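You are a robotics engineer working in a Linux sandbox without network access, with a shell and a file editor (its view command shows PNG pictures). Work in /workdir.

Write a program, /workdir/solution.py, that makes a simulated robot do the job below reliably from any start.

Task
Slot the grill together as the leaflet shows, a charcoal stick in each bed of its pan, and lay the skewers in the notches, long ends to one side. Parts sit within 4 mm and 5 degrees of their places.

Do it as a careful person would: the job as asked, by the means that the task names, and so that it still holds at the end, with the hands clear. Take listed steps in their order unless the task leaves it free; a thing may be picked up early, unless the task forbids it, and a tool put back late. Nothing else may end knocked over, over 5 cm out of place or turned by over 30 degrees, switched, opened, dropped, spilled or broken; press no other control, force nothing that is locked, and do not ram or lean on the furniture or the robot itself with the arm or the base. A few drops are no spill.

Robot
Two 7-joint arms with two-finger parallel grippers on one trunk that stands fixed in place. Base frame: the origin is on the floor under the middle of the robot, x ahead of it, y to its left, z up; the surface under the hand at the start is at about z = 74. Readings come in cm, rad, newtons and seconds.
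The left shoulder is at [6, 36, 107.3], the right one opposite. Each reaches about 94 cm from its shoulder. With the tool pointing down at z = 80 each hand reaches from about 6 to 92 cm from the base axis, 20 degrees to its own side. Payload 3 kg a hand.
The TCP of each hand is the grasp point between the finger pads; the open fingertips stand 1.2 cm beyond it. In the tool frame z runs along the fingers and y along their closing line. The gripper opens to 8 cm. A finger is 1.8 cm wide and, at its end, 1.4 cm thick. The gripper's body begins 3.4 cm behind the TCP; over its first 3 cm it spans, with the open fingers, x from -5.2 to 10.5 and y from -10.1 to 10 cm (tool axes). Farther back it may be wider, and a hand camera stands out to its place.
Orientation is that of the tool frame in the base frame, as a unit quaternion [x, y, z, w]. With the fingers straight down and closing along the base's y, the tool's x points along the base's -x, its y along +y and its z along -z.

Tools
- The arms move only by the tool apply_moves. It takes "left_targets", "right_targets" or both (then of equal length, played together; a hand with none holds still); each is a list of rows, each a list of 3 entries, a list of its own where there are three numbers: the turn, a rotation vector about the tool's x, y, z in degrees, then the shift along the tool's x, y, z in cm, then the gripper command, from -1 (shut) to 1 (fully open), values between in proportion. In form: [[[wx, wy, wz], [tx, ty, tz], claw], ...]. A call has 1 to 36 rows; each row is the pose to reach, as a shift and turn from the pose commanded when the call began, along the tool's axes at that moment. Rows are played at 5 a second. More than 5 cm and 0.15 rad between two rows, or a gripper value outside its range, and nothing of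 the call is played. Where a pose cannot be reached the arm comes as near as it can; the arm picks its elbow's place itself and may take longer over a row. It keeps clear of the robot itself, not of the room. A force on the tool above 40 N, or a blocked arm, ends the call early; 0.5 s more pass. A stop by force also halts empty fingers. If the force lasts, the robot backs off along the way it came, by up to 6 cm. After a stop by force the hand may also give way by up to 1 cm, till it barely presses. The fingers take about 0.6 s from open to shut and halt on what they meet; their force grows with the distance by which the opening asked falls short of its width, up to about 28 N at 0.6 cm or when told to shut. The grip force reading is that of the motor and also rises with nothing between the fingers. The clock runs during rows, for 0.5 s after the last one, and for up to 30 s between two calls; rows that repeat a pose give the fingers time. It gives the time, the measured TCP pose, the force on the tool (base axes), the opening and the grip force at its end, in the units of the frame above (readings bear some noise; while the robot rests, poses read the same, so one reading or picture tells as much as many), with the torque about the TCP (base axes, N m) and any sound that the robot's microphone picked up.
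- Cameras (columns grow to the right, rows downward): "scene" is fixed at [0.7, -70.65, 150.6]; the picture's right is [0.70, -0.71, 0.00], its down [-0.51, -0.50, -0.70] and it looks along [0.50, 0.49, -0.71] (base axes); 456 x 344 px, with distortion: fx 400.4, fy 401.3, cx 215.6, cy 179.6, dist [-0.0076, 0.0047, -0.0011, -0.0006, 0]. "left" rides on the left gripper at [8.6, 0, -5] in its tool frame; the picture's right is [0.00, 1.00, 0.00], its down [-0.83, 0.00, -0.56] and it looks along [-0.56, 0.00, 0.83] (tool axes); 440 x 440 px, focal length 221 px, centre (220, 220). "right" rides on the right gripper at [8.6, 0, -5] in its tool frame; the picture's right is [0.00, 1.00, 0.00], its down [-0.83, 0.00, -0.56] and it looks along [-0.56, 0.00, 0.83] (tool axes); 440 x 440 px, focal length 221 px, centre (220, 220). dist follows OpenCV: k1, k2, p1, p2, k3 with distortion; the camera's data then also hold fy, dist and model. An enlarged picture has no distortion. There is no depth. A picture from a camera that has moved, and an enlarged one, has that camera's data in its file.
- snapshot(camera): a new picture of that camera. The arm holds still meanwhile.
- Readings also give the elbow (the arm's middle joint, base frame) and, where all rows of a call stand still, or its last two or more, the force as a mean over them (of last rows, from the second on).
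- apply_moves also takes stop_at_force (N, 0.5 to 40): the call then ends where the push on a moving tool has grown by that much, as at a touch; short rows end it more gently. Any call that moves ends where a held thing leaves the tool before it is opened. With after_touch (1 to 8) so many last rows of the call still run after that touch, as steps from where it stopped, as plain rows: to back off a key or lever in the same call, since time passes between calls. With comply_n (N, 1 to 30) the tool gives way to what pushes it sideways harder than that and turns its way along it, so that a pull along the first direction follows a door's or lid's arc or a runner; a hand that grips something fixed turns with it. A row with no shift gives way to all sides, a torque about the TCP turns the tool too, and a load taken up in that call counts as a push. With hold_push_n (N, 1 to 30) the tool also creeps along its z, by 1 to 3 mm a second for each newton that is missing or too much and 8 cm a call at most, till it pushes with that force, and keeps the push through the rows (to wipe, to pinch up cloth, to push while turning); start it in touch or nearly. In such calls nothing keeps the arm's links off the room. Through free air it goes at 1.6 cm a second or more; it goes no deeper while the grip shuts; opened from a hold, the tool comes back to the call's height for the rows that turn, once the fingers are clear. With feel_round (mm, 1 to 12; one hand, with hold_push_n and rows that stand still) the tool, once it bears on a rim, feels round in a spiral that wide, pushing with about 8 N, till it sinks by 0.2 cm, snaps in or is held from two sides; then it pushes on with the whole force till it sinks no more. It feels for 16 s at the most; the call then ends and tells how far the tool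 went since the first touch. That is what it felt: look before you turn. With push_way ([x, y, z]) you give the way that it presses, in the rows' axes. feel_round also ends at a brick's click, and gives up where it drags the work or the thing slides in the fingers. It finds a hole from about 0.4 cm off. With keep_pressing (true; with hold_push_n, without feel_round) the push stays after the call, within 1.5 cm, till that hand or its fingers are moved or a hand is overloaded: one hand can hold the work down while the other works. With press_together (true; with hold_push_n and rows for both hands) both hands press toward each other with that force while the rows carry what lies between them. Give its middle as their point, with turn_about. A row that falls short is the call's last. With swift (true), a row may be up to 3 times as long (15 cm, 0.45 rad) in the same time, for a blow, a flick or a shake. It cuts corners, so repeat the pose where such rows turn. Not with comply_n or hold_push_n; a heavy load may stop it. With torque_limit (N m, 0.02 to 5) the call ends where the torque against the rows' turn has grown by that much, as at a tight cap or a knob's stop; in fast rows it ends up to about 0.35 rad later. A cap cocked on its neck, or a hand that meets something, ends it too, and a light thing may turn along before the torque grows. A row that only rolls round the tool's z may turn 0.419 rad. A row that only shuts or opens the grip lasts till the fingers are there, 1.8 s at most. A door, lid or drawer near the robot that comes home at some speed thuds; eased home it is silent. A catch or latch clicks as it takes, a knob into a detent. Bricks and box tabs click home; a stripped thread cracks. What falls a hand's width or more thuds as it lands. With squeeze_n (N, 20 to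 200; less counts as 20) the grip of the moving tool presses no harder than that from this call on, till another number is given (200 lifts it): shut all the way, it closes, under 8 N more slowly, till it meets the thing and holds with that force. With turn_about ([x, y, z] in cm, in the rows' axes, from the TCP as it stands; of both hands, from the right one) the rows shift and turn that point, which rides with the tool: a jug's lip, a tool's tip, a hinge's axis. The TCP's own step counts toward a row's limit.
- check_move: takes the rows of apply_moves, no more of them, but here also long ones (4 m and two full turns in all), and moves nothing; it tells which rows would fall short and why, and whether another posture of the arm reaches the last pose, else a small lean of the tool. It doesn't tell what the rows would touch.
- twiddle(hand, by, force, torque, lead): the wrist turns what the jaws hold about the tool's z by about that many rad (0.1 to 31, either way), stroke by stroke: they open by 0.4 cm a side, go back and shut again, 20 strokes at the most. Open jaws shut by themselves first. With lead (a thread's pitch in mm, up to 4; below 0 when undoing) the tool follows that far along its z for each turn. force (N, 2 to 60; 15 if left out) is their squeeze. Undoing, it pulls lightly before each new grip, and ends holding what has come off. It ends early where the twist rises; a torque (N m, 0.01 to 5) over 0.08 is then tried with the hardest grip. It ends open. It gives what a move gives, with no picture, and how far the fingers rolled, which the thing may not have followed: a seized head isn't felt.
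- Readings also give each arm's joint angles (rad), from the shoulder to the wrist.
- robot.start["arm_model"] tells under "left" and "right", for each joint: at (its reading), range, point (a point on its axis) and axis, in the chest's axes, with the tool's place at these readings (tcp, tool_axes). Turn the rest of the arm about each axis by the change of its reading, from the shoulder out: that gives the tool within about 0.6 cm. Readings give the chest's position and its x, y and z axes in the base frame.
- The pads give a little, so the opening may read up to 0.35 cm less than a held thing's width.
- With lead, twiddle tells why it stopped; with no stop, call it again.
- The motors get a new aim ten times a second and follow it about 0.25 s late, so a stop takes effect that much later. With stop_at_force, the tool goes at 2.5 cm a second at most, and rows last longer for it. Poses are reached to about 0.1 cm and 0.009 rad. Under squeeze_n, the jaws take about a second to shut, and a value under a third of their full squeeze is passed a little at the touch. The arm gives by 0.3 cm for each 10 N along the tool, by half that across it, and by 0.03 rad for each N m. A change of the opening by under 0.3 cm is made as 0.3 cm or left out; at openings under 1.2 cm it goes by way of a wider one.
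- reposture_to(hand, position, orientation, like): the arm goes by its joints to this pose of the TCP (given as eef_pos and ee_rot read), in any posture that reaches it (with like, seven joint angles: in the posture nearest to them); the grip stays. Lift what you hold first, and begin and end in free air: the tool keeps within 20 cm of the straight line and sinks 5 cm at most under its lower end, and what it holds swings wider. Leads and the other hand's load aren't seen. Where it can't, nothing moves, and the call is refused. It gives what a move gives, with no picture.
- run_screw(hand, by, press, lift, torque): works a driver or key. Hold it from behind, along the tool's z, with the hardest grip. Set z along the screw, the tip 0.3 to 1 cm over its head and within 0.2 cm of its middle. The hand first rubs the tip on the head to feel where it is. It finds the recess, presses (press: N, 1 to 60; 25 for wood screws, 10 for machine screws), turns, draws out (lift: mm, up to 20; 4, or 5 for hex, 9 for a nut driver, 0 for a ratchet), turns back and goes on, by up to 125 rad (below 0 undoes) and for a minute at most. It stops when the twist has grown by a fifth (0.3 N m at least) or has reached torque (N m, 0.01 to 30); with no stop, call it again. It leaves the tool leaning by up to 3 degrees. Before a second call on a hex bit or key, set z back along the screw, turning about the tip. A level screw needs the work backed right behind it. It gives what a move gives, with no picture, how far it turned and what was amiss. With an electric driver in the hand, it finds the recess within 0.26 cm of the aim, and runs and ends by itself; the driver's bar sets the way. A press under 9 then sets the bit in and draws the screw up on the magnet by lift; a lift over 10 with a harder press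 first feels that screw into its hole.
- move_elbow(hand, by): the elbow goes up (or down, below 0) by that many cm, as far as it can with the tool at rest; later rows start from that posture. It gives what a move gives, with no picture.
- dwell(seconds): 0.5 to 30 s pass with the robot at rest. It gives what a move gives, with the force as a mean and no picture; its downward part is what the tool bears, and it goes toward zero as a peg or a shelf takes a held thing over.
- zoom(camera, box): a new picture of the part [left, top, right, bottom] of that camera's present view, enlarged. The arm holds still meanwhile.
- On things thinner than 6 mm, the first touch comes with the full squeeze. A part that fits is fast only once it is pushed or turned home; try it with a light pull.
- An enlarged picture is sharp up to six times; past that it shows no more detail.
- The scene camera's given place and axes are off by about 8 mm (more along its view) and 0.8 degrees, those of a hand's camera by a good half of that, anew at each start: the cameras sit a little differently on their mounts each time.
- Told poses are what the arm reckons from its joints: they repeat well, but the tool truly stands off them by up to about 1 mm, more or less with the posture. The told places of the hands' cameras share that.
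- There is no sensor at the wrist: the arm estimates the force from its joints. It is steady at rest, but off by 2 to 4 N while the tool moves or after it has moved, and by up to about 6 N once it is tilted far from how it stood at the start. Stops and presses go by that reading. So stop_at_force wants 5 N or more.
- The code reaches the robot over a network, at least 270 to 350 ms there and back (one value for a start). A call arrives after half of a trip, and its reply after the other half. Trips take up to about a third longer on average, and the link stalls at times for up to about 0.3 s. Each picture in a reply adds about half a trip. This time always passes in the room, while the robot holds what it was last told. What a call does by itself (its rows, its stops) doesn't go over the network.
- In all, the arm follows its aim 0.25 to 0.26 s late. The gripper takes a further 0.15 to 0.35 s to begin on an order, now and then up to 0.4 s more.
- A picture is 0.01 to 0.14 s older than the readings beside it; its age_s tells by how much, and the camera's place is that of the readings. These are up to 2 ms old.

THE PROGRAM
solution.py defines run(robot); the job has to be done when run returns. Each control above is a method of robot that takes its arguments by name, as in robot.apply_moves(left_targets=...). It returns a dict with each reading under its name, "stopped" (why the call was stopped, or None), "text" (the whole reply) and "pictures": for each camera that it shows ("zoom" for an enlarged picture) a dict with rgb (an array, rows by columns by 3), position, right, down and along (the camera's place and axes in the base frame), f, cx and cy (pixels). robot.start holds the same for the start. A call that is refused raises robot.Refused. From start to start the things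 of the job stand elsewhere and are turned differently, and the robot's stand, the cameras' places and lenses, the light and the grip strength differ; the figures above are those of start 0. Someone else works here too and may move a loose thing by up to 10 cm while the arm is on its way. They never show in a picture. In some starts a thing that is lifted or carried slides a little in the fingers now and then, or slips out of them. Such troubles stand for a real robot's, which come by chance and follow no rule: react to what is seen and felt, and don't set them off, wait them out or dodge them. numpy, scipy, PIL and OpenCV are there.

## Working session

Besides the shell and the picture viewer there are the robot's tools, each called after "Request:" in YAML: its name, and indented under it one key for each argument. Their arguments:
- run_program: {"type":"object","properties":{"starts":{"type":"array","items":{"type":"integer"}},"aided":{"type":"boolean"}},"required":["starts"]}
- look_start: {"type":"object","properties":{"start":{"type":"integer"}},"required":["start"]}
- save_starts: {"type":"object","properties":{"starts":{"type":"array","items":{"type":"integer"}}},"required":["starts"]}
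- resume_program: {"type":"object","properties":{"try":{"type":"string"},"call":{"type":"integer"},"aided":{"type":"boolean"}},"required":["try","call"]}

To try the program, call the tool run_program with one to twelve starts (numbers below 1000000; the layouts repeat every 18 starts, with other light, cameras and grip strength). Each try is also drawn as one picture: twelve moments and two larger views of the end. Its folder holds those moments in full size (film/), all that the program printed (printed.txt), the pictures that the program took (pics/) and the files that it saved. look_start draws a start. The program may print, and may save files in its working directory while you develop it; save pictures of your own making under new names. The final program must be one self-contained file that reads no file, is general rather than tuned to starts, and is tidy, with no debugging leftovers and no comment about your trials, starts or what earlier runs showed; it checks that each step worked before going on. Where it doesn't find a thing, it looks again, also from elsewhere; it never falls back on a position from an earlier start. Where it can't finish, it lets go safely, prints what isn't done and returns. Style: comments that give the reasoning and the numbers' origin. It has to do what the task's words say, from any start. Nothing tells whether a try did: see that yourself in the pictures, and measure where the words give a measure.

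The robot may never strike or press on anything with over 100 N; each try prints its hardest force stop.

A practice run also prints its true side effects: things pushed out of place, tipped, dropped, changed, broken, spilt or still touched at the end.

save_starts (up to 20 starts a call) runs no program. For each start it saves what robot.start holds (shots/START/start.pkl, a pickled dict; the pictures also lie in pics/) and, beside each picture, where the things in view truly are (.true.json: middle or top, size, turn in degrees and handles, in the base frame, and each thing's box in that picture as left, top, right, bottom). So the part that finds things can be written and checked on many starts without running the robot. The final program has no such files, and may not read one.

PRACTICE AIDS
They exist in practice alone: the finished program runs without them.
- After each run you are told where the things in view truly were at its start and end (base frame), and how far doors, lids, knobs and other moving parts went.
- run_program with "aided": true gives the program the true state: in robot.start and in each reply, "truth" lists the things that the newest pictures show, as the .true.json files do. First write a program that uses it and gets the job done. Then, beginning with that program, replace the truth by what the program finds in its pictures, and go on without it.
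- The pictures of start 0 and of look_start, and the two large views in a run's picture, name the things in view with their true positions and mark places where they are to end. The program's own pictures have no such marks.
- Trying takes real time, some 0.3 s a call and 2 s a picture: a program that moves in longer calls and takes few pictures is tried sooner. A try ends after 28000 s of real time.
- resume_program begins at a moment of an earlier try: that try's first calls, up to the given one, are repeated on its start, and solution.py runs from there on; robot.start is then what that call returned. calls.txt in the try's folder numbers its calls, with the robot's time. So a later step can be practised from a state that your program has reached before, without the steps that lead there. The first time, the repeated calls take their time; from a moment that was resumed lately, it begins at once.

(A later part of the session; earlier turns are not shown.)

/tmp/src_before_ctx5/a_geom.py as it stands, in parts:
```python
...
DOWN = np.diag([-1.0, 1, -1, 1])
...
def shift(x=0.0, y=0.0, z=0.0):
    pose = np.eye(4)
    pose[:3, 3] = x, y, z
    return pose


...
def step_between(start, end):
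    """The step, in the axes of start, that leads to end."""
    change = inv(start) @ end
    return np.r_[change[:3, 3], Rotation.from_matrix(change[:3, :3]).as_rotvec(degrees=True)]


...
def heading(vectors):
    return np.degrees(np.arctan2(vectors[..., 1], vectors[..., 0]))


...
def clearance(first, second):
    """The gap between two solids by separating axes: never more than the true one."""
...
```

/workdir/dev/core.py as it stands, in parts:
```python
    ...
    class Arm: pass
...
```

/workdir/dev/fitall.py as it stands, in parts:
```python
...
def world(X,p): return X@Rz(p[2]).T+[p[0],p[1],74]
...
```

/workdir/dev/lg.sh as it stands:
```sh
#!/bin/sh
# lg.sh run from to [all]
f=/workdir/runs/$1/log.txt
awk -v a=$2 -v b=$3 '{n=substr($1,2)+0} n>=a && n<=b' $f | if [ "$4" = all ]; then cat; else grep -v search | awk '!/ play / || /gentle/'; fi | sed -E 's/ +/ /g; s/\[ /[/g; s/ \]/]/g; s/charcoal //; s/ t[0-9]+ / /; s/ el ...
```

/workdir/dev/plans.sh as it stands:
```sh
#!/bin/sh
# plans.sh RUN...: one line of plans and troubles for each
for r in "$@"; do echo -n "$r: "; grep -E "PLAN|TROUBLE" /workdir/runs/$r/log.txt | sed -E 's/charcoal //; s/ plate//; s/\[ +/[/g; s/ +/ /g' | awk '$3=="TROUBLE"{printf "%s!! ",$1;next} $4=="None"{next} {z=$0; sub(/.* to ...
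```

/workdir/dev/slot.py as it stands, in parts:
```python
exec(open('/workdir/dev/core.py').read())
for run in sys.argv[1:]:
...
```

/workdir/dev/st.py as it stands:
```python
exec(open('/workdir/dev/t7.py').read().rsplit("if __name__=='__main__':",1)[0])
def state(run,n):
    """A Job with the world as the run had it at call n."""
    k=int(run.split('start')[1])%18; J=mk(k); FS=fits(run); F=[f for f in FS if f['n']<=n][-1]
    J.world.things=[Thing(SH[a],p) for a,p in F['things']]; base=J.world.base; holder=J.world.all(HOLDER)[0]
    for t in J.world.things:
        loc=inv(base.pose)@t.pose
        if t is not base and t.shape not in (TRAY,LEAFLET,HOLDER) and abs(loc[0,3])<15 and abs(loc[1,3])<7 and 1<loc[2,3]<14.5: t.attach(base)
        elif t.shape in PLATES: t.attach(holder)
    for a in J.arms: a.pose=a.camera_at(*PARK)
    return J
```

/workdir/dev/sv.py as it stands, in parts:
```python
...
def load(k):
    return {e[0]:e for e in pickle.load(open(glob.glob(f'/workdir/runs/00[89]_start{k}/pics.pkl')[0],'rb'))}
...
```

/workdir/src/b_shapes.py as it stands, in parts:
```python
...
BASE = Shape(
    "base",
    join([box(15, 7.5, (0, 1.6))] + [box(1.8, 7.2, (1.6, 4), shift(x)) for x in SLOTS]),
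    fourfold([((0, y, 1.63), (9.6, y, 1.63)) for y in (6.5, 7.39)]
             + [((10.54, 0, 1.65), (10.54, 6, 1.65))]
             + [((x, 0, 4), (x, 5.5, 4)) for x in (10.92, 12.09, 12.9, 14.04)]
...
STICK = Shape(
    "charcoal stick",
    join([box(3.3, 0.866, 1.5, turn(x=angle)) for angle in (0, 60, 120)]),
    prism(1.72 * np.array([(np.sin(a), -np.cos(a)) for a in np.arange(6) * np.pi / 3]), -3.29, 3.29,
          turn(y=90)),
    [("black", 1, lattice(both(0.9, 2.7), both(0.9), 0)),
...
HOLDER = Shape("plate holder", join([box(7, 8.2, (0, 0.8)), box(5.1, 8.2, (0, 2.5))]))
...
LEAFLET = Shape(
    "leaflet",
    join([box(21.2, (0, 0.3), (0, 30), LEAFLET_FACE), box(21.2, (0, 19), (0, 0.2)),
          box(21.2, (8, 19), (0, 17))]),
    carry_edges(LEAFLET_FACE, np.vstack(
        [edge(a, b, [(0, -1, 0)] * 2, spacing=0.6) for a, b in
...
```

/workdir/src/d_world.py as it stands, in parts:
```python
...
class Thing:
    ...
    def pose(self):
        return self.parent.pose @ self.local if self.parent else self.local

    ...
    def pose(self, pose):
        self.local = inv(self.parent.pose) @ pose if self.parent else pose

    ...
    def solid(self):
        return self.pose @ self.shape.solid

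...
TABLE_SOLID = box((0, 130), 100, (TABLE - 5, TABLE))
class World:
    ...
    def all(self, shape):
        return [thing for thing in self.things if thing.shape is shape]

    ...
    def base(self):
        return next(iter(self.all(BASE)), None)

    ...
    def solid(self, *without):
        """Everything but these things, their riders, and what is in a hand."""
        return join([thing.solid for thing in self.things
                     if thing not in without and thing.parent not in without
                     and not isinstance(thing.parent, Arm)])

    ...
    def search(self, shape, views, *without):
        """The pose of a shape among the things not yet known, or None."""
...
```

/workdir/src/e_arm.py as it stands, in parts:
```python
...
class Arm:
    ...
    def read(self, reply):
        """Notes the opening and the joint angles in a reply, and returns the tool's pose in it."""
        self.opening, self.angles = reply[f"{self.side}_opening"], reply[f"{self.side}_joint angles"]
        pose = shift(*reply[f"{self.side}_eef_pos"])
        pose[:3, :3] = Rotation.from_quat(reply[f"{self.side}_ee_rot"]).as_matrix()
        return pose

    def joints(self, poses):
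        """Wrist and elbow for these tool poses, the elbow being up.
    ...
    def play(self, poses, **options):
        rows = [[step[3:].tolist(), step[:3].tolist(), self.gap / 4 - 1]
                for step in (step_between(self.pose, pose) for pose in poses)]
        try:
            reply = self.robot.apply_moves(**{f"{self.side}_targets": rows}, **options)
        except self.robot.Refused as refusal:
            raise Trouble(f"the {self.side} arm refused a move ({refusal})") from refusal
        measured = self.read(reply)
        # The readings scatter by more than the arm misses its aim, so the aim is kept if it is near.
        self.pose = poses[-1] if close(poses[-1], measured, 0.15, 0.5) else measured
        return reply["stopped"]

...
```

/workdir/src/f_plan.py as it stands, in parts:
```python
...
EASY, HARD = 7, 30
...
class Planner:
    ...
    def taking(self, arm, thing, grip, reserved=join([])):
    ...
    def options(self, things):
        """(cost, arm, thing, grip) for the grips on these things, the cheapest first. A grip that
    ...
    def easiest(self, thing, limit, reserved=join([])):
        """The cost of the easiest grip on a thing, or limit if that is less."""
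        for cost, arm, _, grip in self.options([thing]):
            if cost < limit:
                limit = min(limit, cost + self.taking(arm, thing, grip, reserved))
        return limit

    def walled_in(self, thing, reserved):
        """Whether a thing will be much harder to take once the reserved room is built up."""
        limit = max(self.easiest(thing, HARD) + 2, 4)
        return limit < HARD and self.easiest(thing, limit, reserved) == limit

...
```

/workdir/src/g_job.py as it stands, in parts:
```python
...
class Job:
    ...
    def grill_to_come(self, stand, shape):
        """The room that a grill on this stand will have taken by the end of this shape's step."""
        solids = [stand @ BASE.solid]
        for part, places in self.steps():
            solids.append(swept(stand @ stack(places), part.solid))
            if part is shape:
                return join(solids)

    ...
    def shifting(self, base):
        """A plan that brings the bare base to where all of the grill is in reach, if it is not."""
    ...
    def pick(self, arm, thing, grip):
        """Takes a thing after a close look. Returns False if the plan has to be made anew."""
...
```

View /workdir/runs/020_start20/film.png

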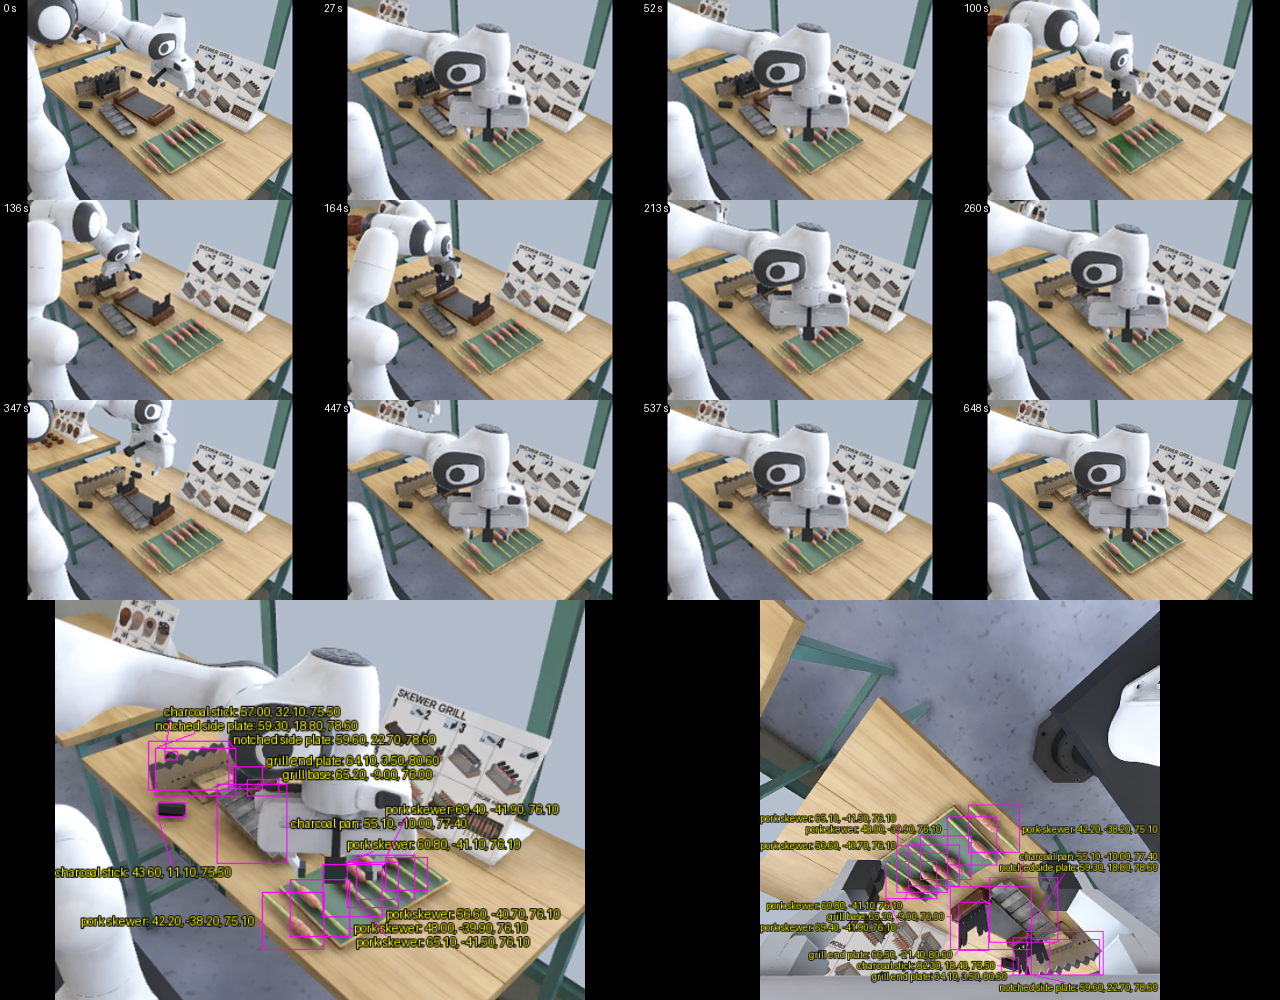

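```bash
cd /workdir; dev/plans.sh 020_start6 020_start20 020_start22 020_start23 020_start25 020_start28; dev/lg.sh 020_start20 74 83 all | cut -c1-130; dev/lg.sh 020_start6 107 146 all | grep -v " fit .* 8 " | cut -c1-130 | tail -42; grep -B3 -A2 REPLY runs/020_start22/log.txt | cut -c1-200
```

```text
020_start6: #27Lst> #34!! #53Rsk> #68Rba> #81Ren #102Len #113!! #132Len #143!! #163Len #175Rpa #200Lst #221Rst #243Lst> #261Lst #281!! #298!! #314!! #330!! #348!! 
020_start20: #27Ren #48Ren #71Lpa #82!! #120!! #156!! #192!! #228!! 
020_start22: #27Lsk> #44Ren #67Ren #90Lpa #113Rst #134Lst #155Lst #175Lst> #191Lst #211Rsi #235Lsi #259Lsk #279Rsk #299Rsk #321Rsk #341Rsk #359Rsk #379Rsk 
020_start23: #27Ren #48Len #69Lpa #91Lst #112Lst #132Lst #152Lst #172Lsi #194Lsi #216Rsk #238Rsk #258Rsk #278Rsk #298Rsk #318Rsk #338Lsk> #357Lsk 
020_start25: #27Len #48Len #69Lpa #91Rst #113Lst #134Lst #154Lst #174Lsi #196Lsi #218Rsk #230!! #250Rsk #272Rsk #292Lsk #310Rsk #330Rsk #352Rsk #372Rsk #392Rsk 
020_start28: #27Rsk> #44Ren #67Len #90Lpa #112Rst #134Rst #154Lst #175Lst #195Lsi #217Lsi #238Rsk #260Rsk #280Rsk #298Rsk #318Rsk #338Rsk #358Rsk 
#74 play r 19 [32.75 -60.25 108.27] y-135.0 off 0.23 0.4 op 1.48 F [1.4, -0.9, -0.9] 
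#75 play l 14 [52.59 -9.7 92.] y83.5 off 0.09 0.2 op 2.0 F [2.4, 0.8, -2.8] 
#76 play l 5 [52.59 -9.7 84.39] y83.5 off 0.09 0.2 op 2.0 F [1.2, -0.6, -2.7] 
#77 fit pan 1 [48.76 -9.33 73.91] y83.5 step [-0.06 0 -0.09 0 0. -0.06] sup 0.92 err [0.06 -0.13 -0.09]
#78 play l 3 [52.58 -9.76 84.45] y83.5 off 0.10 0.3 op 2.0 F [1.8, -0.2, -2.3] 
#79 play l 23 [52.58 -9.76 76.41] y83.5 off 0.04 0.3 op 2.0 F [1.3, -1.1, -2.3]
#80 play l 2 [52.58 -9.76 76.41] y83.5 off 0.04 0.3 op 0.28 F [0.7, -1.0, -2.9] 
#81 play l 3 [52.58 -9.76 78.91] y83.5 off 0.05 0.1 op 0.28 F [1.7, 0.1, -4.7] 
#82 REPLY stopped in row 7 (left hand): the held thing left the tool; the commanded pose is now the measured one []
#82 play l 7 [52.58 -9.76 91.41] y83.5 off 0.27 0.1 op 0.0 F [0.8, 0.9, -2.7] 
#82 TROUBLE the pan slipped out of the fingers
#83 play l 2 [52.58 -9.76 91.14] y83.5 off 0.03 0.2 op 0.0 F [0.9, 1.1, -3.0] 
#107 play l 21 [60.91 10.13 92.] y177.9 off 0.07 0.5 op 1.76 F [-0.4, -0.4, 0.7] 
#108 play l 3 [60.91 10.13 89.63] y177.9 off 0.02 0.3 op 1.76 F [-2.8, 0.5, -1.1] 
#109 fit end plate 1 [61.6 10.3 74.67] y-2.0 step [0. 0.21 0.01 0.48 0. 0.13] sup 0.84 err [-0.09 -0.03 -0.13]
#110 play l 3 [60.92 10.22 89.64] y177.9 off 0.04 0.2 op 1.76 F [-2.0, -0.6, -0.6] 
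#111 play l 22 [61.61 10.25 81.67] y177.9 off 0.06 0.2 op 1.76 F [-1.6, 1.6, 1.4]
#112 play l 2 [61.61 10.25 81.67] y177.9 off 0.06 0.2 op 0.28 F [-1.4, 0.8, 1.6] 
#113 REPLY stopped in row 4 (left hand): the held thing left the tool; the commanded pose is now the measured one []
#113 play l 4 [61.61 10.25 85.67] y177.9 off 0.28 0.2 op 0.0 F [-1.4, 0.9, -0.6] 
#113 TROUBLE the end plate slipped out of the fingers
#114 play l 2 [61.65 10.21 85.4] y177.9 off 0.01 0.0 op 0.0 F [-1.6, 0.8, -0.7] 
#115 play l 3 [61.65 10.21 87.4] y177.9 off 0.04 0.0 op 0.0 F [0.6, -0.4, -0.7] 
#116 play l 4 [61.65 10.21 92.] y177.9 off 0.03 0.0 op 0.0 F [-0.7, 0.0, 0.3] 
#117 play l 13 [51.01 30. 109.94] y180.0 off 0.05 0.4 op 0.0 F [1.3, -0.9, 0.2] 
#119 play l 9 [71.01 28. 109.94] y180.0 off 0.18 0.5 op 7.98 F [-0.4, 0.6, 1.4] 
#121 play l 12 [58.37 2. 109.36] y-180.0 off 0.12 0.4 op 7.98 F [0.0, 0.4, 0.0] 
#123 play l 31 [32.75 60.25 108.27] y135.0 off 0.04 0.2 op 7.98 F [1.3, -0.8, 0.6] 
#125 play r 16 [51.01 -30. 109.94] y-180.0 off 0.16 0.3 op 1.48 F [0.2, 0.0, -0.5] 
#127 play r 9 [71.01 -28. 109.94] y-180.0 off 0.22 0.3 op 8.0 F [0.1, 1.3, 0.3] 
#129 play r 12 [58.37 -2. 109.36] y180.0 off 0.24 0.3 op 8.0 F [-0.5, 0.7, 0.9] 
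#131 play r 31 [32.75 -60.25 108.27] y-135.0 off 0.33 0.2 op 8.0 F [0.7, 0.5, 0.1] 
#132 PLAN left end plate cost 0.7 from [61.61 10.28 74.69] y-2.1 to [79.49 2.44 75.59] y-28.6 grip [0. 0. -7. 0. -5. 0.] 0.6s
#133 play l 24 [63.21 19.38 95.16] y80.0 off 0.18 0.4 op 7.98 F [-0.7, 2.1, 0.7] 
#134 fit plate holder 1 [61.65 12.15 73.86] y-2.3 step [-0.05 -0.09 -0.14 -0.02 0. -0.11] sup 0.86 
#134 fit end plate 1 [61.52 10.11 74.58] y-2.1 step [-0.03 -0.09 -0.02 0.02 0.07 0.06] sup 0.89 err [-0.18 -0.19 -0.22]
#135 play l 21 [60.84 10.14 92.] y177.9 off 0.09 0.4 op 1.82 F [0.1, 1.2, 0.9] 
#136 play l 3 [60.84 10.14 89.55] y177.9 off 0.09 0.4 op 1.82 F [-1.6, -0.3, 1.0] 
#137 fit end plate 1 [61.52 10.26 74.58] y-2.2 step [0 0.15 0. 0.02 0 -0.09] sup 0.94 err [-0.17 -0.04 -0.22]
#138 play l 3 [60.83 10.28 89.68] y177.8 off 0.06 0.2 op 1.82 F [-2.5, 0.5, 0.1] 
#139 play l 23 [61.53 10.26 81.58] y177.8 off 0.10 0.1 op 1.82 F [-0.9, 1.0, 0.6]
#140 play l 2 [61.53 10.26 81.58] y177.8 off 0.10 0.1 op 0.28 F [-0.9, 1.1, 0.8] 
#141 play l 4 [61.53 10.26 85.58] y177.8 off 0.06 0.1 op 0.28 F [-1.0, -0.6, -2.7] 
#142 play l 3 [61.53 10.26 88.08] y177.8 off 0.06 0.2 op 0.28 F [0.2, 1.0, -3.8] 
#143 REPLY None ['left hand out of reach, approached as far as the arm can: row 7 (row 7: joint 1 at its end (1 is at the shoulder
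#143 play l 9 [79.49 2.43 88.08] y151.4 off 4.12 5.5 op 0.28 F [-2.5, 0.9, -2.9] 
#143 TROUBLE the left arm did not get where it was sent
#144 play l 2 [75.7 4.05 88.03] y156.9 off 0.05 0.1 op 0.28 F [-1.9, 1.7, -2.5] 
#145 play l 3 [75.7 4.05 90.03] y156.9 off 0.07 0.1 op 0.28 F [-0.4, 0.8, -4.0] 
#146 play l 17 [51.01 30. 109.94] y180.0 off 0.20 0.4 op 0.28 F [0.5, 0.0, -2.8] 
#387 t990   play r 15 [ 30.76 -21.13  78.33] y-92.4 off 0.05 0.1 op 2.62 F [1.3, 1.2, 0.0] elb [ 1. -2.  0.] gentle
#388 t990  fit skewer 1 [ 30.42 -28.34  75.08] y87.5 step [ 0.02  0.03  0.03  0.    0.08 -0.04] sup 0.92 err [-0.15  0.01 -0.02]
#389 t993   play r 3 [ 30.73 -21.07  78.44] y-92.5 off 0.14 0.1 op 2.62 F [1.8, 0.2, -0.8] elb [ 1. -2.  0.] 
#390 t996    REPLY stopped in row 10 (right hand): the force on the tool passed its limit at 40 N (the readings are from after the stop); the commanded pose is now the measured one ['stops so far: 1, 
#390 t996   play r 10 [ 30.69 -21.93  75.46] y-92.5 off 0.09 0.2 op 2.62 F [0.3, -1.0, 0.2] elb [ 2. -3.  0.] gentle
#391 t998    REPLY None ['stops so far: 1, the hardest at 40 N']
#391 t998   play r 2 [ 30.69 -21.93  75.46] y-92.5 off 0.09 0.2 op 0.75 F [0.2, -0.9, 0.3] elb [ 2. -3.  0.] 
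#392 t999    REPLY None ['stops so far: 1, the hardest at 40 N']
#392 t999   play r 3 [ 30.69 -21.93  77.46] y-92.5 off 0.08 0.1 op 0.75 F [1.4, 0.4, -0.9] elb [ 1. -2.  0.] 
#393 t1002    REPLY None ['stops so far: 1, the hardest at 40 N']
#393 t1002   play r 8 [ 30.69 -21.93  92.46] y-92.5 off 0.09 0.3 op 0.75 F [1.0, 0.0, -1.1] elb [-1.  1. -0.] 
#394 t1007    REPLY None ['stops so far: 1, the hardest at 40 N']
#394 t1007   play r 21 [ 49.6  -14.48  92.51] y6.9 off 0.07 0.2 op 0.75 F [0.7, -1.3, -0.4] elb [ 0. -0. -0.] 
#395 t1007  fit base 1 [54.79 -3.6  73.96] y-83.2 step [ 0.02  0.05 -0.04 -0.    0.01 -0.09] sup 0.83 err [-0.11 -0.1  -0.04]
#395 t1007  fit skewer 1 [ 55.82 -13.7   91.81] y-173.2 step [ 0.09 -0.01 -0.37  0.09 -0.96 -0.13] sup 0.85 err [-0.2  -0.07 -0.14]
#396 t1010    REPLY None ['stops so far: 1, the hardest at 40 N']
#396 t1010   play r 3 [ 49.64 -14.49  92.56] y6.8 off 0.15 0.2 op 0.75 F [1.1, -1.1, -0.3] elb [ 0. -0. -0.] 
#397 t1013    REPLY None ['stops so far: 1, the hardest at 40 N']
#397 t1013   play r 13 [ 49.64 -14.49  88.18] y6.8 off 0.11 0.3 op 0.75 F [0.9, -1.2, 0.7] elb [-0.  0.  0.] gentle
#398 t1015    REPLY None ['stops so far: 1, the hardest at 40 N']
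#398 t1015   play r 2 [ 49.64 -14.49  88.18] y6.8 off 0.19 0.2 op 1.55 F [0.4, -0.6, 1.0] elb [-0.  0. -0.] 
#399 t1017    REPLY None ['stops so far: 1, the hardest at 40 N']
#399 t1017   play r 5 [ 47.58 -14.71  95.72] y7.0 off 0.11 0.2 op 1.55 F [0.9, 0.1, -0.8] elb [ 1. -1. -0.] 
#400 t1017  fit skewer 1 [ 56.02 -13.74  87.61] y-173.2 step [-0.02  0.01  0.02  0.01  0.14 -0.  ] sup 0.89 err [-0.1  -0.01  0.01]
#400 t1017 PLAN None 0.0s
#401 t1019    REPLY None ['stops so far: 1, the hardest at 40 N']
#401 t1019   play r 3 [ 47.52 -14.77  97.95] y6.9 off 0.16 0.1 op 1.55 F [1.6, 0.2, -0.1] elb [ 1. -1.  0.] 
#402 t1026    REPLY None ['stops so far: 1, the hardest at 40 N']
#402 t1026   play r 29 [ 32.75 -60.25 108.27] y-135.0 off 0.21 0.6 op 1.55 F [1.6, -0.7, 0.2] elb [-5. -7. -1.] 
#403 t1030    REPLY None ['stops so far: 1, the hardest at 40 N']
#403 t1030   play l 16 [ 51.01  30.   109.94] y180.0 off 0.04 0.2 op 1.52 F [-0.5, 3.3, -2.2] elb [-0. -3. -0.] 
#405 t1033    REPLY None ['stops so far: 1, the hardest at 40 N']
#405 t1033   play l 9 [ 71.01  28.   109.94] y180.0 off 0.08 0.2 op 7.98 F [2.1, -0.7, -1.0] elb [ 1.  5. -1.] 
#407 t1037    REPLY None ['stops so far: 1, the hardest at 40 N']
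#407 t1037   play l 12 [ 58.37   2.   109.36] y-180.0 off 0.18 0.3 op 7.98 F [-0.3, 2.1, -1.8] elb [ 3.  5. -1.] 
#409 t1045    REPLY None ['stops so far: 1, the hardest at 40 N']
#409 t1045   play l 31 [ 32.75  60.25 108.27] y135.0 off 0.19 0.1 op 7.98 F [2.9, 0.7, -1.0] elb [ 2. -2. -0.] 
#411 t1050    REPLY None ['stops so far: 1, the hardest at 40 N']
#411 t1050   play r 16 [ 51.01 -30.   109.94] y-180.0 off 0.25 0.3 op 1.55 F [0.8, 0.2, -0.9] elb [-0.  0. -0.] 
#413 t1053    REPLY None ['stops so far: 1, the hardest at 40 N']
#413 t1053   play r 9 [ 71.01 -28.   109.94] y-180.0 off 0.19 0.3 op 8.0 F [0.8, -1.2, -0.6] elb [ 0. -0. -0.] 
#415 t1057    REPLY None ['stops so far: 1, the hardest at 40 N']
#415 t1057   play r 12 [ 58.37  -2.   109.36] y180.0 off 0.07 0.3 op 8.0 F [2.0, -0.6, -0.4] elb [ 1. -1. -0.] 
#417 t1064    REPLY None ['stops so far: 1, the hardest at 40 N']
#417 t1064   play r 31 [ 32.75 -60.25 108.27] y-135.0 off 0.29 0.2 op 8.0 F [1.9, 0.4, -0.3] elb [-4. -5. -1.] 
#418 t1064  fit base 8 [54.87 -3.56 73.93] y-83.2 step [-0.02  0.08 -0.07  0.01  0.   -0.06] sup 0.76 err [-0.03 -0.06 -0.07]
```

```bash
cd /workdir; cat > /tmp/a.py <<'EOF'
import pickle,numpy as np,glob,re
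np.set_printoptions(precision=2,suppress=True,linewidth=170)
s,c=pickle.load(open('runs/020_start22/rec.pkl','rb'))
for n in (386,387,389,390): r=c[n-1][2]; print(n,r['right_joint angles'],r['right_elbow'],r['right_eef_pos'],r['right_torque'])
print(c[389][2]['text'][:700])
print([ (j['range']) for j in s['arm_model']['right']['joints']] if 'joints' in s['arm_model']['right'] else s['arm_model']['right'])
s,c=pickle.load(open('runs/020_start6/rec.pkl','rb'))
print([ (j['range']) for j in s['arm_model']['left']['joints']] if 'joints' in s['arm_model']['left'] else '')
for n in (1,10,27,53,100,104,107,112,117,119,121,123,133,135,136,141,142,143,146,163): 
    r=c[n-1][2]
    if 'left_joint angles' in r: print(n,r['left_joint angles'],r['left_elbow'],r['left_eef_pos'])
for f in sorted(glob.glob('runs/0*/log.txt')):
    L=open(f).read().split('\n'); k=0
    for i,l in enumerate(L):
        if 'left the tool' in l:
            prev=[x for x in L[:i] if ' play ' in x]; 
            print(f[5:-8],'plan',sum('PLAN' in x for x in L[:i]),re.search(r'row \d+',l)[0],[x for x in L[i:i+4] if 'TROUBLE' in x][:1], [re.sub(r'off.*','',x.split('play')[1]) for x in prev[-2:]+[L[i+1]]])
EOF
python /tmp/a.py
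```

```text
386 [0.485, -0.073, 0.141, 2.908, -0.426, 0.522, -0.511] [10.6, -32.3, 139.39] [30.95, -19.67, 83.3] [0.35, 0.1, 0.0]
387 [0.442, 0.129, 0.075, 2.882, -0.733, 0.37, -0.295] [16.81, -30.2, 137.6] [30.71, -21.11, 78.34] [0.01, 0.21, 0.07]
389 [0.442, 0.131, 0.077, 2.878, -0.73, 0.372, -0.298] [16.91, -30.18, 137.51] [30.83, -21.06, 78.34] [0.03, 0.26, 0.0]
390 [0.469, 0.26, -0.014, 2.836, -0.937, 0.3, -0.141] [20.39, -28.79, 135.69] [30.78, -21.92, 75.43] [0.23, 0.13, 0.06]
time: 995.7
left_eef_pos: [32.57, 60.12, 108.19]
left_ee_rot: [0.379, 0.924, 0.016, -0.041]
left_contact_force: [0.7, 0.7, 0.7]
left_torque: [-0.21, 0.17, 0.04]
left_opening: 1.52
left_gripper_force: 0.1
left_joint angles: [-0.705, -0.597, 0.007, 2.615, -0.094, 1.136, -1.436]
left_elbow: [-2.3, 28.89, 138.09]
right_eef_pos: [30.78, -21.92, 75.43]
right_ee_rot: [-0.686, 0.714, -0.096, -0.1]
right_contact_force: [0.3, -1.0, 0.2]
right_torque: [0.23, 0.13, 0.06]
right_opening: 2.62
right_gripper_force: 0.0
right_joint angles: [0.469, 0.26, -0.014, 2.836, -0.937, 0.3, -0.141]
right_elbow: [20.39, -28.79, 135.69]
right joints allow a turn about the tool's z of: [3.665, -3.665]
chest position: [0.
{'at': [0.08727, 0.01536, 0.04416, 2.20156, -0.00035, 0.92555, 0.13142], 'range': [[-2.86234, 2.86234], [-1.72788, 1.72788], [-2.86234, 2.86234], [0.10472, 3.03687], [-2.86234, 2.86234], [-0.57596, 3.12414], [-3.64774, 2.07694]], 'point': [[6.0, -36.0, 0.0], [6.0, -36.0, 0.0], [6.48, -35.96, 31.6], [14.66, -34.88, 31.47], [49.98, -30.2, 14.94], [49.98, -30.2, 14.94], [58.69, -29.04, 4.24]], 'axis': [[0.0, 0.0, 1.0], [-0.0872, 0.9962, 0.0], [0.0152, 0.0013, 0.9999], [-0.1311, 0.9914, 0.0007], [0.7916, 0.1051, -0.602], [-0.1313, 0.9913, 0.0004], [-0.0008, 0.0003, -1.0]], 'slides': [False, False, False, False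, False, False, False], 'tcp': [58.69, -29.03, -5.76], 'tool_axes': [[-1.0, -0.0002, 0.0008], [-0.0002, 1.0, 0.0003], [-0.0008, 0.0003, -1.0]]}

1 [0.297, 0.192, 0.084, 1.976, -0.019, 0.977, 0.389] [19.31, 31.18, 136.79] [61.13, 14.2, 101.35]
100 [0.695, 0.937, -0.487, 1.044, 0.84, 1.312, -1.785] [31.39, 19.93, 120.13] [73.93, -2.24, 95.42]
104 [0.695, 0.937, -0.485, 1.044, 0.838, 1.312, -1.784] [31.39, 19.93, 120.13] [73.94, -2.25, 95.41]
107 [1.473, 0.677, -1.108, 2.012, 0.78, 0.86, -0.094] [15.61, 14.2, 129.59] [60.88, 10.18, 92.04]
112 [1.302, 0.843, -0.888, 1.963, 0.946, 0.723, -0.178] [19.41, 11.6, 124.4] [61.67, 10.25, 81.68]
117 [1.925, 0.457, -1.962, 2.105, 0.386, 1.503, -0.211] [9.3, 22.89, 137.0] [50.97, 30.0, 109.93]
119 [0.721, 0.752, -1.004, 1.169, 0.574, 1.784, -0.175] [29.21, 24.78, 127.4] [71.05, 28.07, 109.78]
121 [1.215, 0.649, -1.007, 1.342, 0.62, 1.778, 0.232] [20.42, 17.2, 129.81] [58.27, 2.05, 109.31]
123 [0.443, -1.044, -0.901, 2.539, -0.813, 1.517, -0.799] [-13.58, 52.51, 127.59] [32.74, 60.23, 108.24]
133 [2.238, -0.834, -1.815, 1.977, -0.812, 1.061, -0.965] [27.61, 50.51, 127.0] [63.12, 19.34, 95.01]
135 [2.63, -0.595, -2.121, 2.021, -0.738, 0.836, 0.887] [28.02, 40.31, 131.0] [60.78, 10.15, 92.07]
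136 [2.648, -0.654, -2.143, 2.019, -0.813, 0.817, 0.93] [29.3, 40.7, 129.7] [60.82, 10.12, 89.64]
141 [2.606, -0.855, -2.087, 1.967, -1.054, 0.885, 1.045] [32.51, 43.4, 124.89] [61.59, 10.25, 85.56]
142 [2.574, -0.822, -2.039, 1.974, -1.014, 0.916, 1.025] [31.61, 43.6, 126.1] [61.58, 10.23, 88.07]
143 [2.859, -1.574, -1.548, 1.194, -1.627, 1.518, 0.508] [38.61, 36.91, 107.39] [75.7, 4.05, 88.03]
146 [1.918, -1.323, -1.152, 2.025, -0.932, 1.972, 0.972] [23.19, 61.5, 118.3] [51.03, 30.13, 109.79]Traceback (most recent call last):
  File "/tmp/a.py", line 17, in <module>
    print(f[5:-8],'plan',sum('PLAN' in x for x in L[:i]),re.search(r'row \d+',l)[0],[x for x in L[i:i+4] if 'TROUBLE' in x][:1], [re.sub(r'off.*','',x.split('play')[1]) for x in prev[-2:]+[L[i+1]]])
                                                                                                                                                     ~~~~~~~~~~~~~~~^^^
IndexError: list index out of range
```

```bash
cd /workdir; cat > /tmp/a.py <<'EOF'
exec(open('/workdir/dev/core.py').read())
import re
for f in sorted(glob.glob('runs/0*/log.txt')):
    L=open(f).read().split('\n'); k=0
    for i,l in enumerate(L):
        if 'left the tool' in l:
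            prev=[x for x in L[:i] if ' play ' in x]; m=re.search(r'row \d+',l)
            print(f[5:-8],'plan',sum('PLAN' in x for x in L[:i]),m and m[0],[x.split('TROUBLE the')[1][:10] for x in L[i:i+4] if 'TROUBLE' in x][:1], [re.sub(r' y.*','',x.split('play')[1]) for x in prev[-2:]+[L[i+1]] if 'play' in x])
class R: pass
rows=[]
for f in sorted(glob.glob('runs/0[12][0789]*/rec.pkl')):
    try: s,c=pickle.load(open(f,'rb'))
    except Exception: continue
    if len(c)<100: continue
    r=R(); r.start=s; out=[]
    for side in ('left','right'):
        a=Arm(r,side); j3=[];dev=[];j1=[]
        for n,k,rep in c:
            if n=='apply_moves' and side+'_targets' in k:
                p=a.read(rep); j3.append(a.angles[2]); j1.append(a.angles[0]); dev.append(norm(np.array(rep[side+'_elbow'])-a.joints(p)[1]))
        out.append('%s j3 %.1f %.1f j1 %.1f dev %.0f %.0f'%(side[0],np.percentile(np.abs(j3),80),max(np.abs(j3)),max(np.abs(j1)),np.percentile(dev,80),max(dev)))
    print(f[5:-8],*out,sep=' | ')
EOF
python /tmp/a.py
```

```text
006_start13 plan 0 row 3 [] []
006_start13 plan 0 row 1 [] []
016_start6 plan 4 row 10 [' pan slipp'] [' r 10 [ 68.99 -34.41 105.83]', ' r 32 [ 63.94 -17.34 106.83]', ' r 16 [ 42.95 -15.   106.37]']
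017_start3 plan 12 row 5 [' skewer sl'] [' r 2 [ 64.57 -29.84  76.54]', ' r 4 [ 64.57 -29.84  80.54]', ' r 6 [ 64.57 -29.84  90.54]']
017_start6 plan 5 row 3 [' charcoal '] [' l 18 [61.08 31.41 76.11]', ' l 2 [61.08 31.41 76.11]', ' l 3 [61.08 31.41 78.61]']
018_start23 plan 6 row 6 [' charcoal '] [' l 2 [49.69 15.99 76.11]', ' l 3 [49.69 15.99 78.61]', ' l 7 [49.69 15.99 91.11]']
018_start26 plan 10 row 6 [' skewer sl'] [' r 2 [ 53.69 -50.49  76.34]', ' r 3 [ 53.69 -50.49  78.84]', ' r 10 [ 53.69 -50.49 101.34]']
018_start29 plan 17 row 4 [' skewer sl'] [' r 2 [ 58.42 -34.69  76.31]', ' r 3 [ 58.42 -34.69  78.81]', ' r 7 [ 58.42 -34.69  91.31]']
019_start26 plan 7 row 4 [' end plate'] [' l 23 [51.46  8.22 81.71]', ' l 2 [51.46  8.22 81.71]', ' l 4 [51.46  8.22 85.71]']
020_start20 plan 3 row 7 [' pan slipp'] [' l 2 [52.58 -9.76 76.41]', ' l 3 [52.58 -9.76 78.91]', ' l 7 [52.58 -9.76 91.41]']
020_start25 plan 10 row 4 [' skewer sl'] [' r 2 [ 53.82 -34.7   76.54]', ' r 4 [ 53.82 -34.7   80.54]', ' r 6 [ 53.82 -34.7   90.54]']
020_start6 plan 5 row 4 [' end plate'] [' l 22 [61.61 10.25 81.67]', ' l 2 [61.61 10.25 81.67]', ' l 4 [61.61 10.25 85.67]']
017_start15 | l j3 0.5 1.0 j1 1.2 dev 6 11 | r j3 0.9 1.8 j1 2.3 dev 13 25
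017_start18 | l j3 0.4 0.8 j1 1.3 dev 5 15 | r j3 1.0 1.7 j1 1.8 dev 12 30
017_start20 | l j3 0.7 2.5 j1 1.7 dev 8 23 | r j3 1.2 2.3 j1 2.6 dev 16 31
017_start3 | l j3 0.5 0.8 j1 1.2 dev 5 13 | r j3 1.2 2.5 j1 2.5 dev 14 27
017_start6 | l j3 0.7 0.9 j1 0.8 dev 8 13 | r j3 0.3 0.7 j1 0.7 dev 4 11
017_start9 | l j3 0.3 0.7 j1 0.8 dev 3 8 | r j3 0.7 0.9 j1 1.0 dev 10 16
018_start22 | l j3 0.3 0.9 j1 1.1 dev 4 10 | r j3 2.3 2.6 j1 2.6 dev 18 41
018_start26 | l j3 0.5 2.1 j1 2.6 dev 6 20 | r j3 2.1 2.8 j1 2.8 dev 13 25
018_start29 | l j3 0.6 1.1 j1 1.2 dev 8 13 | r j3 0.4 1.0 j1 1.2 dev 4 20
018_start31 | l j3 0.5 1.1 j1 1.0 dev 7 18 | r j3 0.4 0.8 j1 0.9 dev 6 9
019_start23 | l j3 0.2 0.4 j1 0.7 dev 3 7 | r j3 0.4 0.5 j1 0.4 dev 7 10
019_start26 | l j3 0.5 0.7 j1 0.7 dev 6 9 | r j3 0.3 0.4 j1 0.5 dev 4 8
019_start3 | l j3 0.7 1.0 j1 1.2 dev 7 10 | r j3 0.3 0.4 j1 0.5 dev 4 8
019_start6 | l j3 0.3 0.5 j1 0.8 dev 4 9 | r j3 0.4 0.5 j1 0.4 dev 7 11
020_start20 | l j3 0.8 1.1 j1 1.5 dev 8 32 | r j3 0.2 0.4 j1 0.7 dev 2 9
020_start22 | l j3 0.6 1.8 j1 2.7 dev 8 27 | r j3 0.9 2.4 j1 2.4 dev 7 32
020_start23 | l j3 0.4 0.7 j1 0.9 dev 5 9 | r j3 0.9 2.2 j1 2.6 dev 12 31
020_start25 | l j3 0.5 0.8 j1 0.9 dev 6 14 | r j3 1.1 2.5 j1 2.6 dev 12 31
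020_start28 | l j3 0.4 0.7 j1 1.0 dev 6 15 | r j3 0.6 2.2 j1 2.6 dev 6 32
020_start6 | l j3 1.0 2.2 j1 2.9 dev 13 36 | r j3 0.6 2.2 j1 2.6 dev 8 31
```

```bash
cd /workdir; grep -h REPOSTURE runs/020*/log.txt | cut -c1-140 | head -12; cat dev/probe.py; cat > /tmp/a.py <<'EOF'
exec(open('/workdir/dev/st.py').read())
J=state('020_start6',298); P=J.planner
t=[t for t in J.world.all(STICK) if not t.parent][0]; print(t.pose[:3,3],heading(t.pose[:3,0]))
for c,a,_,g in P.options([t])[:12]: print('%.1f'%c,a.side,step_between(DOWN,g.pick),g.gap,P.taking(a,t,g))
print([(x.shape.name,x.pose[:3,3],heading(x.pose[:3,0])) for x in J.world.things if x.shape in (LEAFLET,BASE)])
EOF
python /tmp/a.py
```

```text
#238 t595 REPOSTURE left [0.105, -0.145, 0.014, 2.119, 0.031, 1.424, 0.11] [ 51.02  30.03 109.96] y-180.0
#302 t766 REPOSTURE right [0.073, -0.14, 0.047, 2.115, 0.031, 1.424, 0.108] [ 51.14 -29.9  109.89] y-179.9
#382 t978 REPOSTURE right [0.232, -0.147, -0.106, 2.121, 0.017, 1.424, 0.122] [ 50.97 -30.02 109.94] y180.0
#252 t618 REPOSTURE right [0.084, -0.143, 0.04, 2.128, 0.031, 1.419, 0.105] [ 50.83 -29.78 109.63] y-179.5
#333 t832 REPOSTURE right [0.072, -0.141, 0.045, 2.117, 0.035, 1.429, 0.106] [ 50.98 -30.01 109.94] y180.0
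#389 t950 REPOSTURE right [0.222, -0.141, -0.094, 2.115, 0.017, 1.429, 0.124] [ 51.05 -29.97 109.98] y180.0
#147 t388 REPOSTURE left [0.112, -0.141, 0.003, 2.122, 0.035, 1.421, 0.103] [ 51.06  30.14 109.76] y179.9
#180 t478 REPOSTURE right [0.096, -0.147, 0.026, 2.126, 0.042, 1.417, 0.11] [ 50.92 -29.74 109.86] y-180.0
#332 t866 REPOSTURE left [0.094, -0.148, 0.028, 2.126, 0.033, 1.421, 0.103] [ 50.83  29.84 109.93] y179.5

# ================================================================ probe: lift large parts and put them back
def _probe(robot):
    job = Job(robot); job.survey(); W = job.world
    order = [W.all(END_PLATE)[0], W.all(SIDE_PLATE)[1], W.all(PAN)[0]]
    for k in range(15):
        thing = order[k % 3]
        try:
            opts = [o for o in job.planner.options([thing])]
            c, arm, _, grip = min(opts[:20], key=lambda o: o[0] + job.planner.taking(o[1], thing, o[3]))
            _log("PLAN probe", k, thing.shape.name)
            if job.pick(arm, thing, grip):
                p = arm.pose; arm.move(job.planner.within_reach(arm, p, p[2, 3] + 12)); arm.move(arm.pose @ turn(z=20))
                job.set_down(arm, *arm.origin)
        except Trouble as t:
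            print("probe", k, thing.shape.name, t); job.back_off(); job.survey(); break
    job.finish()
_run = _probe
[90.74  7.3  75.5 ] 141.04812227034907
7.1 left [  -2.54   -0.     -0.52  -51.12   -0.   -172.59] 5.2 inf
7.1 left [  -1.5    -0.     -0.47  -61.56   -0.   -169.14] 5.2 inf
7.3 left [  -2.6    -0.     -0.47  -61.56   -0.   -169.14] 5.2 inf
9.1 left [ -2.53   0.07  -0.52  47.83  -5.03 161.49] 5.86 inf
9.5 left [ -1.49   0.08  -0.47  57.67  -6.06 158.45] 5.86 inf
9.7 left [ -2.53   0.07  -0.52   3.46  32.88 -11.67] 5.86 inf
10.2 left [ -2.59   0.08  -0.47  57.67  -6.06 158.45] 5.86 inf
10.2 left [ -1.49   0.08  -0.47   4.19  39.85 -11.51] 5.86 inf
10.3 left [  -2.59   -0.08   -0.47  -57.67   -6.06 -158.45] 5.86 inf
11.0 left [ -2.59   0.08  -0.47   4.19  39.85 -11.51] 5.86 inf
11.7 left [ -2.51   0.14  -0.52   7.2   32.47 -24.3 ] 6.575 inf
11.7 left [ -2.51   0.14  -0.52  44.23  -9.81 149.32] 6.575 inf
[('base', array([73.49, -8.5 , 73.94]), np.float64(61.48954636471094)), ('leaflet', array([ 84.13, -43.15,  74.08]), np.float64(-93.29813472653143))]
```

View /workdir/runs/020_start6/film/

```text
2.5M	/workdir/runs/020_start6/film/
224K	/workdir/runs/020_start6/film/00_0s.png
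204K	/workdir/runs/020_start6/film/01_27s.png
204K	/workdir/runs/020_start6/film/02_77s.png
204K	/workdir/runs/020_start6/film/03_119s.png
208K	/workdir/runs/020_start6/film/04_165s.png
208K	/workdir/runs/020_start6/film/05_213s.png
204K	/workdir/runs/020_start6/film/06_269s.png
208K	/workdir/runs/020_start6/film/07_339s.png
204K	/workdir/runs/020_start6/film/08_435s.png
208K	/workdir/runs/020_start6/film/09_598s.png
212K	/workdir/runs/020_start6/film/10_747s.png
220K	/workdir/runs/020_start6/film/11_902s.png
```

```bash
cd /workdir; cat > /tmp/a.py <<'EOF'
exec(open('/workdir/dev/st.py').read())
J=state('020_start6',53); P=J.planner
t=max(J.world.all(STICK),key=lambda t:t.pose[0,3]); print(t.pose[:3,3],heading(t.pose[:3,0]))
for c,a,_,g in P.options([t])[:8]: print('%.1f'%c,a.side,step_between(DOWN,g.pick),g.gap,P.taking(a,t,g))
print(P.easiest(t,HARD))
sh=J.shifting(J.world.base); res=J.grill_to_come(sh.target,STICK); print(P.walled_in(t,res), P.easiest(t,HARD,res))
print([(x.shape.name,x.pose[:3,3],heading(x.pose[:3,0])) for x in J.world.things if x.shape in (LEAFLET,BASE,HOLDER)])
c,a,_,g=P.options([t])[0]
for b in (0,2,4,6,8):
    S=a.solid(t.pose@g.pick@shift(z=-b),g.gap,False)
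    print(b,[('%d %.2f'%(i,clearance(S[i:i+1],TABLE_SOLID))) for i in range(len(S)) if clearance(S[i:i+1],TABLE_SOLID)<.3],[(x.shape.name,i,round(clearance(S[i:i+1],x.solid),2)) for x in J.world.things for i in range(len(S)) if x is not t and clearance(S[i:i+1],x.solid)<.5])
EOF
python /tmp/a.py; dev/lg.sh 020_start6 27 53 | grep -v " 8 \[" | head -20
```

```text
[89.02 25.35 75.5 ] 87.98806444024457
4.5 left [ -0.     0.14  -0.38  15.69  15.69 -89.  ] 8 0
4.5 left [ -0.     0.14  -0.38  15.69 -15.69  89.  ] 8 0
5.3 left [ -0.     0.94  -0.38  15.69  15.69 -89.  ] 8 0
5.3 left [ -0.     0.94  -0.38  15.69 -15.69  89.  ] 8 0
5.4 left [ -0.    -0.66  -0.38  15.69  15.69 -89.  ] 8 0
5.4 left [ -0.    -0.66  -0.38  15.69 -15.69  89.  ] 8 0
5.8 left [ -0.     0.2   -0.35  23.51  23.51 -87.75] 8 0.3848091718909656
5.8 left [ -0.     0.2   -0.35  23.51 -23.51  87.75] 8 0.3848091718909656
4.5
False 4.5
[('base', array([ 75.01, -11.62,  73.98]), np.float64(1.0880966041097315)), ('leaflet', array([ 84.12, -43.18,  74.09]), np.float64(-93.34934519713737)), ('plate holder', array([61.72, 12.26, 73.97]), np.float64(-2.189441144880062))]
0 [] []
2 [] []
4 [] []
6 [] []
8 [] []
#27 PLAN left stick cost 6.2 from [83.14 4.48 75.5] y-46.0 to [75. 27. 75.5] y90.0 grip [0.17 -0.04 -0.6 -23.39 2.46 166.46] 2.9s
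#31 fit stick 1 [83.13 4.46 75.5] y-46.7 step [0.01 -0.02 0 0. 0 -0.75] sup 1.00 err [-0.07 -0.04 -0.]
#33 play l 15 [82.31 5.03 78.98] y-34.7 off 0.10 0.2 op 5.9 F [-1.6, 0.5, 0.4]
#34 fit stick 1 [83.47 4.17 75.5] y-48.9 step [0.45 0.04 0. 0. 0 -2.17] sup 0.07 err [-7.43 -3.13 0.]
#34 fit stick 1 [83.33 5.74 75.5] y-90.0 step [-0.8 1.02 0. 0 0. -43.27] sup 0.34 err [-7.57 -1.56 0.]
#34 TROUBLE the stick is not where it should be
#53 PLAN right skewer cost 0.8 from [66.91 -28.41 75.09] y-22.6 to [54. -33. 75.05] y30.0 grip [-6.3 0. -0.4 0. 0. 0.] 2.8s
```

```bash
cd /workdir; cat > /tmp/a.py <<'EOF'
exec(open('/workdir/dev/st.py').read())
J=state('020_start6',68); P=J.planner
t=max(J.world.all(STICK),key=lambda t:t.pose[0,3]); print(t.pose[:3,3],heading(t.pose[:3,0]))
for c,a,_,g in P.options([t])[:5]: print('%.1f'%c,a.side,step_between(DOWN,g.pick),g.gap,P.taking(a,t,g))
print(P.easiest(t,HARD))
sh=J.shifting(J.world.base); stand=sh.target if sh else J.world.base.pose; res=J.grill_to_come(stand,STICK); print(P.walled_in(t,res), P.easiest(t,HARD,res))
c,a,_,g=P.options([t])[0]
for b in (0,4,8):
    S=a.solid(t.pose@g.pick@shift(z=-b),g.gap,False)
    print(b,[('%d %.2f'%(i,clearance(S[i:i+1],TABLE_SOLID))) for i in range(len(S)) if clearance(S[i:i+1],TABLE_SOLID)<.3],[(x.shape.name,i,round(clearance(S[i:i+1],x.solid),2)) for x in J.world.things for i in range(len(S)) if x is not t and clearance(S[i:i+1],x.solid)<.5])
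print(a.joints(t.pose@g.pick))
EOF
python /tmp/a.py; grep -E "^#53 " runs/020_start6/log.txt | grep stick | cut -c1-140
```

```text
[90.74  7.26 75.5 ] 141.14928054735557
7.1 left [  -2.54   -0.     -0.52  -51.12   -0.   -172.59] 5.2 inf
7.1 left [  -1.5    -0.     -0.47  -61.56   -0.   -169.14] 5.2 inf
7.3 left [  -2.6    -0.     -0.47  -61.56   -0.   -169.14] 5.2 inf
9.1 left [ -2.53   0.07  -0.52  47.83  -5.03 161.49] 5.86 inf
9.5 left [ -1.49   0.08  -0.47  57.67  -6.06 158.45] 5.86 inf
30
False 30
0 ['9 -0.23'] []
4 [] [('side plate', 9, np.float64(-1.18))]
8 [] [('side plate', 9, np.float64(-1.42))]
(array([72.22, 16.37, 89.27]), array([ 37.09,  26.78, 103.44]))
#53 t138  fit charcoal stick 8 [61.1  31.5  75.49] y66.3 step [ 0.01  0.03 -0.01 -0.    0.   -1.9 ] sup 1.00 err [-0.1  -0.   -0.01]
#53 t138  fit charcoal stick 8 [61.1  31.49 75.5 ] y66.7 step [ 0.    0.03 -0.   -0.    0.   -1.45] sup 1.00 err [-0.1  -0.01 -0.  ]
#53 t138  fit charcoal stick 8 [44.34  9.47 75.49] y-180.0 step [ 0.03  0.02 -0.01  0.    0.   -0.04] sup 1.00 err [-0.06 -0.03 -0.01]
#53 t138  fit charcoal stick 8 [44.35  9.47 75.5 ] y-180.0 step [ 0.03  0.02 -0.    0.    0.   -0.01] sup 1.00 err [-0.05 -0.03 -0.  ]
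#53 t138  fit charcoal stick 8 [89.02 25.35 75.5 ] y88.0 step [-0.    0.01 -0.    0.    0.    0.08] sup 0.99 err [-0.18 -0.05 -0.  ]
#53 t138  fit charcoal stick 8 [89.02 25.35 75.5 ] y87.9 step [-0.    0.01 -0.    0.    0.    0.04] sup 0.99 err [-0.18 -0.05 -0.  ]
#53 t138  fit charcoal stick 8 [83.19  4.41 75.5 ] y-53.1 step [ 0.08  0.01  0.   -0.   -0.   -6.34] sup 0.21 err [-7.71 -2.89  0.  ]
#53 t138  fit charcoal stick 8 [83.1   4.41 75.5 ] y-47.2 step [ 0.02 -0.06  0.   -0.   -0.   -0.45] sup 0.18 err [-7.8  -2.89  0.  ]
#53 t138  fit charcoal stick 8 [90.74  7.26 75.5 ] y141.1 step [-0.28 -0.09  0.   -0.   -0.   -3.89] sup 0.99 err [-0.16 -0.04  0.  ]
#53 t138  fit charcoal stick 8 [90.67  7.29 75.5 ] y142.7 step [-0.2  -0.07  0.   -0.   -0.   -2.38] sup 0.96 err [-0.23 -0.01  0.  ]
#53 t138 search charcoal stick [90.74  7.26 75.5 ] y141.1 0.7s
```

```bash
cd /workdir; cat > /tmp/a.py <<'EOF'
exec(open('/workdir/dev/st.py').read())
J=state('020_start6',68); P=J.planner
t=max(J.world.all(STICK),key=lambda t:t.pose[0,3])
for c,a,_,g in P.options([t])[:40]:
    if not np.isfinite(c): break
    R={}
    for b in (0,2,4,6,8):
        S=a.solid(t.pose@g.pick@shift(z=-b),g.gap,False)
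        for i in range(len(S)):
            for nm,so in [('T',TABLE_SOLID)]+[(x.shape.name[:2],x.solid) for x in J.world.things if x is not t]:
                d=clearance(S[i:i+1],so)
                if d<.25: R[nm,i]=min(R.get((nm,i),(9,0)),(round(float(d),1),b))
    if len(R)<3: print('%.1f'%c,step_between(DOWN,g.pick).round(0),R)
EOF
python /tmp/a.py
```

```text
7.1 [  -3.   -0.   -1.  -51.   -0. -173.] {('T', 9): (-0.2, 0), ('si', 9): (-1.4, 6)}
9.7 [ -3.   0.  -1.   3.  33. -12.] {('en', 12): (-0.2, 0)}
10.3 [  -3.   -0.   -0.  -58.   -6. -158.] {('T', 9): (-1.6, 0), ('si', 12): (-0.1, 0)}
11.7 [ -3.   0.  -1.   7.  32. -24.] {('en', 12): (-1.9, 0), ('en', 13): (-0.5, 0)}
13.8 [ -2.   0.  -1.  10.  32. -34.] {('en', 12): (-3.1, 0), ('en', 13): (-1.7, 0)}
```

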